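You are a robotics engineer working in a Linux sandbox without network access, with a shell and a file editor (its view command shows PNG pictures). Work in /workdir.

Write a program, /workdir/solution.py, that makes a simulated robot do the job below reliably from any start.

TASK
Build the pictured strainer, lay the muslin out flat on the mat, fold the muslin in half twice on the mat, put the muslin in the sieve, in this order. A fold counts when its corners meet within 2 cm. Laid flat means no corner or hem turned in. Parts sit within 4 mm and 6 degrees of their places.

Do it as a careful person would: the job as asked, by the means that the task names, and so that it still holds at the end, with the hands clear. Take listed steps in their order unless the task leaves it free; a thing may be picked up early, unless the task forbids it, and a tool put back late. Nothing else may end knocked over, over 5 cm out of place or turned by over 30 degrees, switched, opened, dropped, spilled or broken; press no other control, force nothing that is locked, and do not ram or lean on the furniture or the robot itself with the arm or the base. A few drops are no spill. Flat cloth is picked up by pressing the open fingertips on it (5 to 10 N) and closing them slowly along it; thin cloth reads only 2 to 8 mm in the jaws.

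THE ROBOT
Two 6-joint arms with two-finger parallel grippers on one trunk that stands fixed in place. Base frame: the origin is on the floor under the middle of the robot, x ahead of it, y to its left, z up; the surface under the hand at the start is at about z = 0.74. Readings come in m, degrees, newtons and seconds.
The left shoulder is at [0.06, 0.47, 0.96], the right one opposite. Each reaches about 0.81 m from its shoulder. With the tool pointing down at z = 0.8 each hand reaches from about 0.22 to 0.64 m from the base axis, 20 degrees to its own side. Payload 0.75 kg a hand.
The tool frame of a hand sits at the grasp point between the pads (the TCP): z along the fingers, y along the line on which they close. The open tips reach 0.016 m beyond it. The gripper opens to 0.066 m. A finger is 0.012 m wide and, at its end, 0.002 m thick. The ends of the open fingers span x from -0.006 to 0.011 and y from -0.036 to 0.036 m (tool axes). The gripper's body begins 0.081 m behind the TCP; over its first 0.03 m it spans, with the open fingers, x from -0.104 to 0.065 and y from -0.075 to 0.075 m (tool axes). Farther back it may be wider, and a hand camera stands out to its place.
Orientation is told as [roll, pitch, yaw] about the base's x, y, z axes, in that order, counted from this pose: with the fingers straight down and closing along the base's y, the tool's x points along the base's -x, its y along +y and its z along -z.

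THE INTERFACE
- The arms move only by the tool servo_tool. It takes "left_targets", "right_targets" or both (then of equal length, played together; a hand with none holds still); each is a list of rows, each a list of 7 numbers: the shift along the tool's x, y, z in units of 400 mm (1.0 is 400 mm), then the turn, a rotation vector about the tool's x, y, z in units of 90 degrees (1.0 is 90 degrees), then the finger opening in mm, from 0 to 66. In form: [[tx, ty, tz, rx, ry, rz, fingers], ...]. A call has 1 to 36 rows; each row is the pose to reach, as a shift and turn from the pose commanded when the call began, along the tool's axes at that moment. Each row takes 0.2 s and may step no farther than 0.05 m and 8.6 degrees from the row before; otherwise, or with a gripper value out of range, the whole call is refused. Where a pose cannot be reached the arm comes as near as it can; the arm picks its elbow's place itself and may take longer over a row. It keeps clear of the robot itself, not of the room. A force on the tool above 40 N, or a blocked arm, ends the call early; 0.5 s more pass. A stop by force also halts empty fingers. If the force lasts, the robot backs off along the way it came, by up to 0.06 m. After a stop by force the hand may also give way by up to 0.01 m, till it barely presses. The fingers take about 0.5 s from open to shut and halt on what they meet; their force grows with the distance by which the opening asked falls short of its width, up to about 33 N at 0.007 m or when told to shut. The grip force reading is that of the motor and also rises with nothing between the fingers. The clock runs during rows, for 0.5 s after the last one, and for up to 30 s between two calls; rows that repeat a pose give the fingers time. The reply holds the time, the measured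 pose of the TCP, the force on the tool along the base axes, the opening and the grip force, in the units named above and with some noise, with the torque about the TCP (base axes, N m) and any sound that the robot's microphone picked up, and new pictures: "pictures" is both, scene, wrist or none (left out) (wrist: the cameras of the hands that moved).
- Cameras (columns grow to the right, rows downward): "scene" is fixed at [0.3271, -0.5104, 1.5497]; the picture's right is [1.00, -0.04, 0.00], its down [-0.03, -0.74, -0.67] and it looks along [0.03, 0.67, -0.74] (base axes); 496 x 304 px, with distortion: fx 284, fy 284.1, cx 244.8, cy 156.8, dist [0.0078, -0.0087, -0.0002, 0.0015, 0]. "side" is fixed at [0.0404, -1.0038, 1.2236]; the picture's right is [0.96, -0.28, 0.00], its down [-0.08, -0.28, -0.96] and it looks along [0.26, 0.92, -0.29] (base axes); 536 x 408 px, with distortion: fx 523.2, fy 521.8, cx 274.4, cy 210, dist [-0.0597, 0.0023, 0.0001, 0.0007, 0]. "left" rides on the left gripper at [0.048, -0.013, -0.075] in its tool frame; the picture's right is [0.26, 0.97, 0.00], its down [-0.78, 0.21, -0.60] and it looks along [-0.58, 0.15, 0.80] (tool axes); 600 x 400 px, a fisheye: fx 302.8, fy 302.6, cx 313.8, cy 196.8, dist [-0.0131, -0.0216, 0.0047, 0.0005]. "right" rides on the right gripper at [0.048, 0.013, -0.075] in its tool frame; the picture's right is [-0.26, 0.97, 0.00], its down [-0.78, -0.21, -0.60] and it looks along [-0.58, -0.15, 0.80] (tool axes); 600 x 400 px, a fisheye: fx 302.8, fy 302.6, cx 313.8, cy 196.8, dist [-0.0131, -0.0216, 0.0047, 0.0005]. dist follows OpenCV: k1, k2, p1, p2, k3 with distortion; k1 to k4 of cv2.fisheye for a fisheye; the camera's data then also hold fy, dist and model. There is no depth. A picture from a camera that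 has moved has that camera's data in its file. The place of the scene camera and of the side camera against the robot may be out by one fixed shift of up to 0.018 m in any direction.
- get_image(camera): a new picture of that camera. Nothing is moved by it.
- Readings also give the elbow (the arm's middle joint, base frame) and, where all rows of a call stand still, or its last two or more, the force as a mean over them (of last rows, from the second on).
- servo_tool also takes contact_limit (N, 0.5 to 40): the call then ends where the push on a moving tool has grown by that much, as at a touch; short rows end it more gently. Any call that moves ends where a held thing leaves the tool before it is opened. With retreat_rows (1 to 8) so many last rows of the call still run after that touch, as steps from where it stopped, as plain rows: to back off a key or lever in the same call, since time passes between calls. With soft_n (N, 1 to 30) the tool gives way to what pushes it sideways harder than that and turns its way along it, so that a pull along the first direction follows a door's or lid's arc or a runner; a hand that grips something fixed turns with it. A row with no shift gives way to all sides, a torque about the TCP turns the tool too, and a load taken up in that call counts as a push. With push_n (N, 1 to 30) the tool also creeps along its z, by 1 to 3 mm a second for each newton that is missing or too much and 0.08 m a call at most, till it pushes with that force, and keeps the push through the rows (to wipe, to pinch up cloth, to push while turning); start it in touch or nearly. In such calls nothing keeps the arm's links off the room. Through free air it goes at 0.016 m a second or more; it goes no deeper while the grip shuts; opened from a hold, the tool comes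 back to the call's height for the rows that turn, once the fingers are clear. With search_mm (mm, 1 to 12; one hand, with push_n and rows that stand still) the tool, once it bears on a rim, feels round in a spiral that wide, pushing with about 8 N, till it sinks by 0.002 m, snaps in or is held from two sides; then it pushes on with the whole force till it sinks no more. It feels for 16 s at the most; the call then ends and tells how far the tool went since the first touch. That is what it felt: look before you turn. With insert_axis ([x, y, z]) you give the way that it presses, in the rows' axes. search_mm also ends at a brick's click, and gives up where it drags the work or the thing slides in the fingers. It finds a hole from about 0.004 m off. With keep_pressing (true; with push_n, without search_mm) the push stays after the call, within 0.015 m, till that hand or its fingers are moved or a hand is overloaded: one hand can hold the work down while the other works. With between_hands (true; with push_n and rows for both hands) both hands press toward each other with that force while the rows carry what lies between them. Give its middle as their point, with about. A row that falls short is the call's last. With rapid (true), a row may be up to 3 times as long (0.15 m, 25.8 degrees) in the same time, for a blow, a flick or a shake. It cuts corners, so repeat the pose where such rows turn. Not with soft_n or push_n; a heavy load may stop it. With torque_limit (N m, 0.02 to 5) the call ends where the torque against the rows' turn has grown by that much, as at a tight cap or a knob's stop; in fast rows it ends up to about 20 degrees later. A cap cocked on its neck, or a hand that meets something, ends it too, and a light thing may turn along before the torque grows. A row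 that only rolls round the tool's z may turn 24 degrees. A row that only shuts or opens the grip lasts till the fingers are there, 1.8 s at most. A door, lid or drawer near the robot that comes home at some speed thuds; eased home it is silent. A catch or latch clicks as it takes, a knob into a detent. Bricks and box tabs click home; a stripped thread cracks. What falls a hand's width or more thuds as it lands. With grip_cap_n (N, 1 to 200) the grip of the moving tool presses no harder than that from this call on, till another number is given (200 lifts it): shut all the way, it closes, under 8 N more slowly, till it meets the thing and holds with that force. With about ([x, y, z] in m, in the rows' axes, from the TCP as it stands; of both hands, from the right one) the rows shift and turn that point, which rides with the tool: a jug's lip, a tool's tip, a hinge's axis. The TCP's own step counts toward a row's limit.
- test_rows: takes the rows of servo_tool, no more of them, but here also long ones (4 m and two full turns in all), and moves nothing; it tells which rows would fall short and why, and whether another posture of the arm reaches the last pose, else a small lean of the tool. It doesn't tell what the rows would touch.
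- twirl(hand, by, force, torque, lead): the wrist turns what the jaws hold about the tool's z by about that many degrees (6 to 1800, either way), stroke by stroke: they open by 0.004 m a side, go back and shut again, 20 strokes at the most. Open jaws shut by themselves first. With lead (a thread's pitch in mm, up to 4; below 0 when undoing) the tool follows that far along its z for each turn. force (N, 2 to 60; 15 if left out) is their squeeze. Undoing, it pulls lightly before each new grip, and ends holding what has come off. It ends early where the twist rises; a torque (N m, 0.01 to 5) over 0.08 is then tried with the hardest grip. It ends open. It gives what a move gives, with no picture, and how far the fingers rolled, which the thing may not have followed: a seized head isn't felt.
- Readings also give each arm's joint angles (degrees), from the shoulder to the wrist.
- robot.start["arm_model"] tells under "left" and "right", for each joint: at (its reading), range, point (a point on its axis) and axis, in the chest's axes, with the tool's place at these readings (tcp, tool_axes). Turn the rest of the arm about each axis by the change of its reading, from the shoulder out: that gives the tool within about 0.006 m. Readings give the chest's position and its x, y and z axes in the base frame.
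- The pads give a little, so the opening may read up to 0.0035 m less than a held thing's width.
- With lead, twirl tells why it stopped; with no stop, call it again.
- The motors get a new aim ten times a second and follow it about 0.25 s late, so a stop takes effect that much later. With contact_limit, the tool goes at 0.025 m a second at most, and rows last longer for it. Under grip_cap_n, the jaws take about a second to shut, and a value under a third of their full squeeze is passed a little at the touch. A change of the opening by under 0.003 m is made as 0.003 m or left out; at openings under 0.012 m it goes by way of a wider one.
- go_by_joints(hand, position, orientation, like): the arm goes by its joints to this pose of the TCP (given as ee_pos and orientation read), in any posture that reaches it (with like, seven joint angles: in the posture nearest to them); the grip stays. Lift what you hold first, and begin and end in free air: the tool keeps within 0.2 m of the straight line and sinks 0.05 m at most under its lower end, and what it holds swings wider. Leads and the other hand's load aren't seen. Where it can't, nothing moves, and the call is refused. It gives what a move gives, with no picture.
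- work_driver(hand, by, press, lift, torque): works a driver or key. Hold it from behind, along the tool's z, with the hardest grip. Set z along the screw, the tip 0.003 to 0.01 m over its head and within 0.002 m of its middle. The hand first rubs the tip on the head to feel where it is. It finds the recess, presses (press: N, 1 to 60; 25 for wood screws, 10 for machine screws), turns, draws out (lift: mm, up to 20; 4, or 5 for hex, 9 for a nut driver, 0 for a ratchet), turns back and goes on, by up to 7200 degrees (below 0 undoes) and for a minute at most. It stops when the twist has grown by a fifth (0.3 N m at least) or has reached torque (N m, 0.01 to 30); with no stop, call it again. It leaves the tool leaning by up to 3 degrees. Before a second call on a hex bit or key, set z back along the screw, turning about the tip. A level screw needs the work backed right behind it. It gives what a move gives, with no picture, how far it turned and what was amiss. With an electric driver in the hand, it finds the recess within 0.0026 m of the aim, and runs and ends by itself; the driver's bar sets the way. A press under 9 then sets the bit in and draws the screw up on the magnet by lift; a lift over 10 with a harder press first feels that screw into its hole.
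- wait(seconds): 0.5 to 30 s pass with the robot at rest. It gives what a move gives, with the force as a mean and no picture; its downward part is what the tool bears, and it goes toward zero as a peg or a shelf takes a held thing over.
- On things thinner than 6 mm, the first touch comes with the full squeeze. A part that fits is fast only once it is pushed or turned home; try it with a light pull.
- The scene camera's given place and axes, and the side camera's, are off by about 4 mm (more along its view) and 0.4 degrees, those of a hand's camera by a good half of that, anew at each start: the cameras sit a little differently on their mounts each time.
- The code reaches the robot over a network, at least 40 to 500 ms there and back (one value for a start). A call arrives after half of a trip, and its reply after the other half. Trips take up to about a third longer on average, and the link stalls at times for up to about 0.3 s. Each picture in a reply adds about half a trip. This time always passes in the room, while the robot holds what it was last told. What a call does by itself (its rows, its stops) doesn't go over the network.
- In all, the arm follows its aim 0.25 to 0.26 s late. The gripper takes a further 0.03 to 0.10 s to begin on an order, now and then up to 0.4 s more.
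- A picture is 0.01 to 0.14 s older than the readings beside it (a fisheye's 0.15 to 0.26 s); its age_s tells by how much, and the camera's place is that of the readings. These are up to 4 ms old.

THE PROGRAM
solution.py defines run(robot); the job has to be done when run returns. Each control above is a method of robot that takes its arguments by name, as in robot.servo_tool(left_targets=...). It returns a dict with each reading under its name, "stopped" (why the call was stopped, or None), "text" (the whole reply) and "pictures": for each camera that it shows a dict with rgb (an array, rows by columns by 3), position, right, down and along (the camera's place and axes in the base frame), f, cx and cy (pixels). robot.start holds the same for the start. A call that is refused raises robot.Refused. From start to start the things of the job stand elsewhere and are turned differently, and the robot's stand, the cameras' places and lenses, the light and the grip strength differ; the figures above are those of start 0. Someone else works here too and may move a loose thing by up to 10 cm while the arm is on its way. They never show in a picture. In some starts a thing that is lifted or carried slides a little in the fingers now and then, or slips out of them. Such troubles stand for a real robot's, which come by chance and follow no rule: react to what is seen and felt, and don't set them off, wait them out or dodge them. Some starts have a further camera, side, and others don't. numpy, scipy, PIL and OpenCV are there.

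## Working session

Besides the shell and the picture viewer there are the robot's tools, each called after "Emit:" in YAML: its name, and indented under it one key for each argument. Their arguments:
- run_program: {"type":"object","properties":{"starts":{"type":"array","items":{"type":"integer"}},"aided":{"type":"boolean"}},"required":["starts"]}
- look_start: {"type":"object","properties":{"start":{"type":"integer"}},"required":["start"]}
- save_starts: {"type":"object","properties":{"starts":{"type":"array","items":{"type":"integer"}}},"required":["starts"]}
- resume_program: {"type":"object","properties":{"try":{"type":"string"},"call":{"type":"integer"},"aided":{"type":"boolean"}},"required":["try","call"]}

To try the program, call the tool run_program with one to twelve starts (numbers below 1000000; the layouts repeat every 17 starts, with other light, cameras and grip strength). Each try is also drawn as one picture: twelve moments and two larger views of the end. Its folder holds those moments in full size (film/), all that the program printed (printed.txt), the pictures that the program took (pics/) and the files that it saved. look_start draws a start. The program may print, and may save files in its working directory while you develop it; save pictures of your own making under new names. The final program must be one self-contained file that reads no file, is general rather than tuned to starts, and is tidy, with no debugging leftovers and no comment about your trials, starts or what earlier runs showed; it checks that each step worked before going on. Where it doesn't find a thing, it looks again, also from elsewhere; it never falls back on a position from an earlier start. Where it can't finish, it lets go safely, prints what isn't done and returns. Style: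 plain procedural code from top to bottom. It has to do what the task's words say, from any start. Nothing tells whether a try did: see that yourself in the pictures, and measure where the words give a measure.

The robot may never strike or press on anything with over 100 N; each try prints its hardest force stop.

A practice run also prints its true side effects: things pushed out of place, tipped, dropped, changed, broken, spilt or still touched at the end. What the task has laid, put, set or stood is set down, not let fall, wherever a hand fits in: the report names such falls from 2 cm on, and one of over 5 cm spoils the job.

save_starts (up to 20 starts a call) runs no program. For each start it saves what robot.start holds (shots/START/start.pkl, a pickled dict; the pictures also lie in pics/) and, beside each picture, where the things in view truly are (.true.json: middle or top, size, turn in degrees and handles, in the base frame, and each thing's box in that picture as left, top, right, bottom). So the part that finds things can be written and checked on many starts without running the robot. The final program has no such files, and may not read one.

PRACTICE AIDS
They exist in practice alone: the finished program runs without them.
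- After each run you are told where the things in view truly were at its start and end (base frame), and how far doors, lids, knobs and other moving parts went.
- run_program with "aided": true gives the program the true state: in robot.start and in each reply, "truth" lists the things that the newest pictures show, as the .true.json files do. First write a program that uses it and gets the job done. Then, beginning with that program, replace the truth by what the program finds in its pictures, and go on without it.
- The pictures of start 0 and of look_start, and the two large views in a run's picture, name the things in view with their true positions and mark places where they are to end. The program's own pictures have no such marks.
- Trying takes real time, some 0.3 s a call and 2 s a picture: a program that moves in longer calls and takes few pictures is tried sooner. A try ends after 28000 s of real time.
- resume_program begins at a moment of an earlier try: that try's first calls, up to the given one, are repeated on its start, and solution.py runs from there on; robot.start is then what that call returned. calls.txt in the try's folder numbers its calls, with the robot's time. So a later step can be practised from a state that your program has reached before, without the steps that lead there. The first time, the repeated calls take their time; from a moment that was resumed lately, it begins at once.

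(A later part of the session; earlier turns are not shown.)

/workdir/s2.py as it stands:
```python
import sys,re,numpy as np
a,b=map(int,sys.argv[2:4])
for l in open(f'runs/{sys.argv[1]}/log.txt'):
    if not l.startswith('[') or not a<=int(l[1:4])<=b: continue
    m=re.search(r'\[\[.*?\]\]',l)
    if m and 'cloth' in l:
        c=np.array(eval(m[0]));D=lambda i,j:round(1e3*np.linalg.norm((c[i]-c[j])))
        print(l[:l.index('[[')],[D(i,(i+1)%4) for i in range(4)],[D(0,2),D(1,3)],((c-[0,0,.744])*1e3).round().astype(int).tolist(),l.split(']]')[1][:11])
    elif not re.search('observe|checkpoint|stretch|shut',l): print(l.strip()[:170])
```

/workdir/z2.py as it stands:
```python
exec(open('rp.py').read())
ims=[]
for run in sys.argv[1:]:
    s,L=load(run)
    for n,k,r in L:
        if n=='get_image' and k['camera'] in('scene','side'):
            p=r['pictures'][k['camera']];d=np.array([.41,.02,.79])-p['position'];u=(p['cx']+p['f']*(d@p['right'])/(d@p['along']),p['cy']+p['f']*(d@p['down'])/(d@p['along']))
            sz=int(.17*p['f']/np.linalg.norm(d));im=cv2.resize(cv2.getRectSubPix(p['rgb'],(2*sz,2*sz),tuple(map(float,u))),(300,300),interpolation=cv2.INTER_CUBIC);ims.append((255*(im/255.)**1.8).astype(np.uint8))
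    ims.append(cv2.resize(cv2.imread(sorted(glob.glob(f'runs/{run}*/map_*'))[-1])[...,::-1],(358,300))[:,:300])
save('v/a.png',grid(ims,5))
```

Emit:
resume_program:
  try: "017_start3"
  call: 65
  aided: true

```text
start 3: the program ran to its end; ended at 230 s after 18 calls; force stops 0; side effects: none; picture: runs/022_start3/film.png
truly, at the start (base frame, m): strainer base middle [0.322, 0.379, 0.748], turned -101.0 degrees; drip dish middle [0.576, 0.545, 0.76], turned -90.0 degrees; catch can middle [0.494, 0.58, 0.774], turned -90.0 degrees; strainer post middle [0.51, 0.695, 0.81], turned -90.0 degrees; strainer post middle [0.51, 0.65, 0.81], turned -90.0 degrees; strainer post middle [0.57, 0.695, 0.81], turned -90.0 degrees; strainer post middle [0.57, 0.65, 0.81], turned -90.0 degrees; tin hopper middle [0.322, 0.697, 0.784], turned -91.0 degrees; sieve middle [0.553, 0.385, 0.757], turned -94.0 degrees; muslin middle [0.555, -0.253, 0.754], its own corners [[0.544, -0.183, 0.741], [0.49, -0.228, 0.741], [0.584, -0.291, 0.767], [0.629, -0.221, 0.741]], 22% lying open; mat top [0.428, 0.028, 0.744], turned -97.0 degrees; sieve top [0.553, 0.385, 0.744], turned -94.0 degrees; mat middle [0.428, 0.028, 0.742], turned -97.0 degrees; hopper board middle [0.322, 0.697, 0.772], turned -91.0 degrees; leg board middle [0.54, 0.61, 0.75], turned -90.0 degrees
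truly, at the end (base frame, m): strainer base middle [0.322, 0.379, 0.748], turned -101.0 degrees; drip dish middle [0.576, 0.545, 0.76], turned -90.0 degrees; catch can middle [0.494, 0.58, 0.774], turned -90.0 degrees; strainer post middle [0.51, 0.695, 0.81], turned -90.0 degrees; strainer post middle [0.51, 0.65, 0.81], turned -90.0 degrees; strainer post middle [0.57, 0.695, 0.81], turned -90.0 degrees; strainer post middle [0.57, 0.65, 0.81], turned -90.0 degrees; tin hopper middle [0.322, 0.697, 0.784], turned -91.0 degrees; sieve middle [0.553, 0.385, 0.757], turned -94.0 degrees; muslin middle [0.442, 0.065, 0.748], its own corners [[0.404, 0.145, 0.745], [0.405, 0.13, 0.745], [0.403, 0.129, 0.745], [0.407, 0.127, 0.75]], 27% lying open; mat top [0.428, 0.028, 0.744], turned -97.0 degrees; sieve top [0.553, 0.385, 0.744], turned -94.0 degrees; mat middle [0.428, 0.028, 0.742], turned -97.0 degrees
wall 182 cpu 1 [ 18 229.5] quad 0.0082 [0.1228 0.1278 0.1287 0.1253]
```

```bash
cd /workdir; python3 s2.py 022_start3 0 99 | grep -v "down ("; python3 z2.py 022
```

```text
[  3 192.9]   cloth seen 0.53  [237, 4, 239, 14] [236, 240] [[338, -97, 15], [407, 129, 1], [403, 129, 1], [341, -102, 2]]  0.5 0.759 
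[  3 192.9] quad 0.0058 [0.2421 0.1247 0.2478 0.1256]
[  4 197.0] outer lower by 0.0017 [  3.3017  -0.9574 -16.171 ]
[  8 209.0] scooped right 0.0018 [6.9423 6.7391 1.1726] [-2.31 -6.98  9.14]
[  8 209.0]   cloth shut  [229, 4, 239, 18] [228, 240] [[352, -92, 27], [407, 129, 2], [403, 129, 1], [354, -105, 14]]  0.49 0.771
[  9 211.2] lifted [0.0015]
[  9 211.2] lean at end [ 33.5676  -9.7339 -16.171 ] 0.5729
[ 10 215.1]   cloth top  [123, 4, 141, 27] [123, 141] [[381, 49, 92], [407, 129, 2], [403, 129, 1], [388, 23, 93]]  0.29 0.837
[ 12 219.0]   cloth down  [34, 2, 40, 13] [34, 40] [[405, 121, 34], [405, 130, 1], [403, 129, 1], [415, 113, 36]]  0.24 0.783
[ 14 220.7]   cloth opened  [30, 2, 28, 13] [30, 27] [[405, 132, 31], [405, 130, 1], [403, 129, 1], [415, 125, 26]]  0.24 0.783
[ 15 222.1]   cloth let go  [18, 2, 16, 13] [19, 14] [[405, 148, 1], [405, 130, 1], [403, 129, 1], [410, 140, 10]]  0.27 0.767
[ 18 229.5]   cloth seen 0.27  [15, 2, 7, 19] [16, 6] [[404, 145, 1], [405, 130, 1], [403, 129, 1], [407, 127, 6]]  0.27 0.762
[ 18 229.5] quad 0.0082 [0.1228 0.1278 0.1287 0.1253]
```

View /workdir/v/a.png

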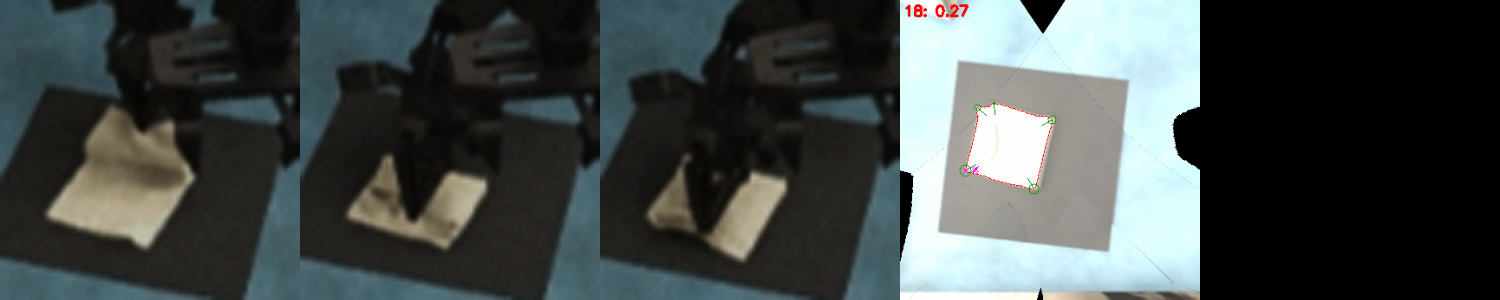

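```bash
cd /workdir && for s in 0 4; do echo start $s; python3 s2.py 015_start$s 24 110 | grep -E "seen|hanging|cloth down|plan|lifted" | cut -c1-175 | sed 's/  cloth //'; done
```

```text
start 0
[ 26  72.3] seen 0.32  [70, 76, 125, 92] [36, 136] [[414, -23, 2], [381, 39, 1], [444, -3, 2], [361, -91, 34]]  0.33 0.778
[ 26  72.3] plan 2.7661 False -1.0 0.18 [16.2134 16.2134]
[ 31  92.7] lifted [0.0018, 0.0015] [32.9, 32.8]
[ 32  97.2] hanging  [153, 72, 150, 170] [80, 161] [[708, 53, 186], [594, 130, 252], [650, 96, 221], [568, -28, 237]]  0.36 1.028
[ 37 111.1] down  [163, 81, 152, 204] [95, 199] [[474, -7, 1], [331, 72, 0], [380, 8, 2], [309, -125, 21]]  0.42 0.77 
[ 40 122.4] seen 0.43  [165, 82, 153, 205] [94, 199] [[474, -7, 1], [330, 73, 1], [381, 9, 1], [307, -125, 6]]  0.43 0.773
[ 40 122.4] plan 4.6349 True -1.0 0.18 [16.2744 16.2744]
[ 46 148.9] lifted [0.0018, 0.0] [33.4, 25.7]
[ 52 164.6] lifted [0.0025] [10.9]
[ 54 170.2] hanging  [141, 86, 116, 185] [94, 182] [[648, 95, 157], [563, 135, 262], [605, 65, 235], [578, -46, 255]]  0.28 1.036
[ 65 193.7] down  [166, 193, 214, 223] [30, 273] [[443, 15, 1], [297, 95, 3], [460, -9, 4], [327, -176, 0]]  0.43 0.771
[ 69 207.3] seen 0.45  [182, 208, 198, 211] [29, 300] [[442, 15, 1], [287, 109, 11], [459, -8, 6], [363, -181, -2]]  0.45 0.766
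[ 69 207.3] plan 4.947 True 1.0 0.18 [-163.6721   16.3279]
[ 75 232.4] lifted [0.0011, 0.0] [33.0, 26.1]
[ 82 248.9] lifted [0.0015, 0.0028] [33.3, 5.2]
[ 83 253.3] hanging  [163, 173, 178, 193] [21, 276] [[294, -116, 265], [244, 38, 282], [280, -129, 256], [240, -154, 84]]  0.19 1.036
[ 85 261.3] down  [158, 168, 211, 228] [19, 287] [[557, -43, 2], [503, 105, 17], [544, -57, 1], [349, -137, 10]]  0.42 0.771
[ 89 273.7] seen 0.43  [200, 179, 213, 232] [28, 292] [[568, -77, 1], [501, 111, 9], [544, -63, 1], [344, -135, 9]]  0.44 0.77 
[ 89 273.7] plan 4.1419 True -1.0 0.18 [-163.7283   16.2717]
[ 95 293.2] lifted [0.0018, 0.0] [33.0, 25.8]
[101 308.5] lifted [0.0013] [33.1]
[103 314.6] hanging  [213, 146, 153, 193] [243, 246] [[590, -49, 267], [588, -8, 58], [519, 113, 101], [538, 136, 251]]  0.16 1.034
[104 320.6] down  [243, 189, 207, 195] [293, 297] [[333, -120, 8], [557, -25, 1], [467, 141, 1], [274, 66, 3]]  0.74 0.77 
[107 330.4] seen 0.79  [244, 188, 219, 204] [299, 307] [[336, -127, 8], [557, -25, 1], [468, 141, 1], [263, 63, 1]]  0.76 0.769
[107 330.4] plan 4.2784 True 1.0 0.1829 [ 16.3561 196.3561]
start 4
[ 24  70.2] seen 0.27  [63, 166, 90, 97] [118, 160] [[419, 10, 5], [378, 58, 1], [398, -106, 13], [478, -67, 3]]  0.29 0.789
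[ 24  70.2] plan 1.6935 False -1.0 0.18 [-10.5952 -10.5952]
[ 29  91.4] lifted [0.0016, 0.0035] [32.6, 6.4]
[ 30  95.7] hanging  [165, 166, 59, 104] [125, 204] [[689, -56, 202], [627, 82, 267], [583, -78, 264], [616, -120, 240]]  0.3 1.043 
[ 32 103.2] down  [178, 165, 77, 109] [136, 218] [[460, -16, 1], [363, 133, 1], [325, -27, 7], [376, -85, 1]]  0.35 0.775
[ 35 119.1] seen 0.38  [190, 175, 87, 110] [140, 236] [[460, -15, 1], [360, 147, 0], [320, -23, 9], [378, -88, 1]]  0.38 0.778
[ 35 119.1] plan 2.7652 False -1.0 0.18 [-10.5877 -10.5877]
[ 40 139.0] lifted [0.0019, 0.0022] [3.7, 4.1]
[ 41 143.2] hanging  [128, 156, 65, 175] [144, 185] [[665, 35, 157], [621, 96, 260], [567, -46, 225], [599, -88, 263]]  0.25 1.035
[ 48 160.0] down  [172, 204, 152, 193] [52, 263] [[470, 47, 1], [360, 179, 11], [455, -2, 7], [325, -81, 0]]  0.41 0.775
[ 51 171.3] seen 0.41  [178, 212, 144, 181] [49, 263] [[468, 45, 1], [363, 188, 15], [456, -2, 5], [331, -73, 11]]  0.41 0.788
[ 51 171.3] plan 1.6949 False 1.0 0.18 [-10.7271 -10.7271]
[ 56 191.5] lifted [0.0016, 0.0035] [9.8, 8.7]
[ 57 195.7] hanging  [135, 153, 165, 169] [32, 220] [[230, 3, 265], [233, 137, 249], [203, -11, 276], [141, -18, 123]]  0.22 1.027
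[ 59 203.4] down  [150, 162, 172, 164] [17, 211] [[459, -44, 0], [444, 105, 1], [468, -55, 10], [297, -45, 25]]  0.4 0.777 
[ 62 214.1] seen 0.41  [149, 178, 172, 169] [30, 211] [[463, -43, 1], [443, 105, 2], [465, -72, 9], [296, -45, 24]]  0.42 0.777
[ 62 214.1] plan 2.1709 False -1.0 0.1975 [-10.6398 169.3602]
[ 67 231.7] lifted [0.0022, 0.0016] [6.5, 33.7]
[ 68 236.3] hanging  [130, 188, 198, 207] [91, 219] [[691, 29, 169], [616, 109, 239], [646, -31, 117], [590, -102, 293]]  0.3 1.044 
[ 72 247.1] down  [155, 188, 164, 197] [51, 224] [[490, 59, 1], [372, 160, 2], [483, 9, 11], [334, -59, 26]]  0.42 0.77 
[ 75 256.6] seen 0.45  [158, 192, 172, 205] [51, 243] [[489, 59, 1], [374, 167, 8], [483, 9, 11], [332, -72, 20]]  0.46 0.769
[ 75 256.6] plan 2.9038 True -1.0 0.18 [-10.6577 -10.6577]
[ 80 276.8] lifted [0.0027, 0.0038] [32.7, 3.8]
[ 81 281.0] hanging  [122, 164, 179, 189] [59, 190] [[633, 48, 183], [589, 99, 285], [665, -1, 179], [551, -87, 287]]  0.27 1.048
[ 85 291.9] down  [147, 168, 154, 190] [49, 196] [[451, 67, 1], [334, 154, 16], [436, 21, 11], [294, -38, 24]]  0.4 0.78 [
[ 89 306.1] seen 0.44  [158, 182, 169, 209] [51, 233] [[449, 61, 1], [338, 172, 22], [429, 15, 12], [273, -51, 6]]  0.43 0.782
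```

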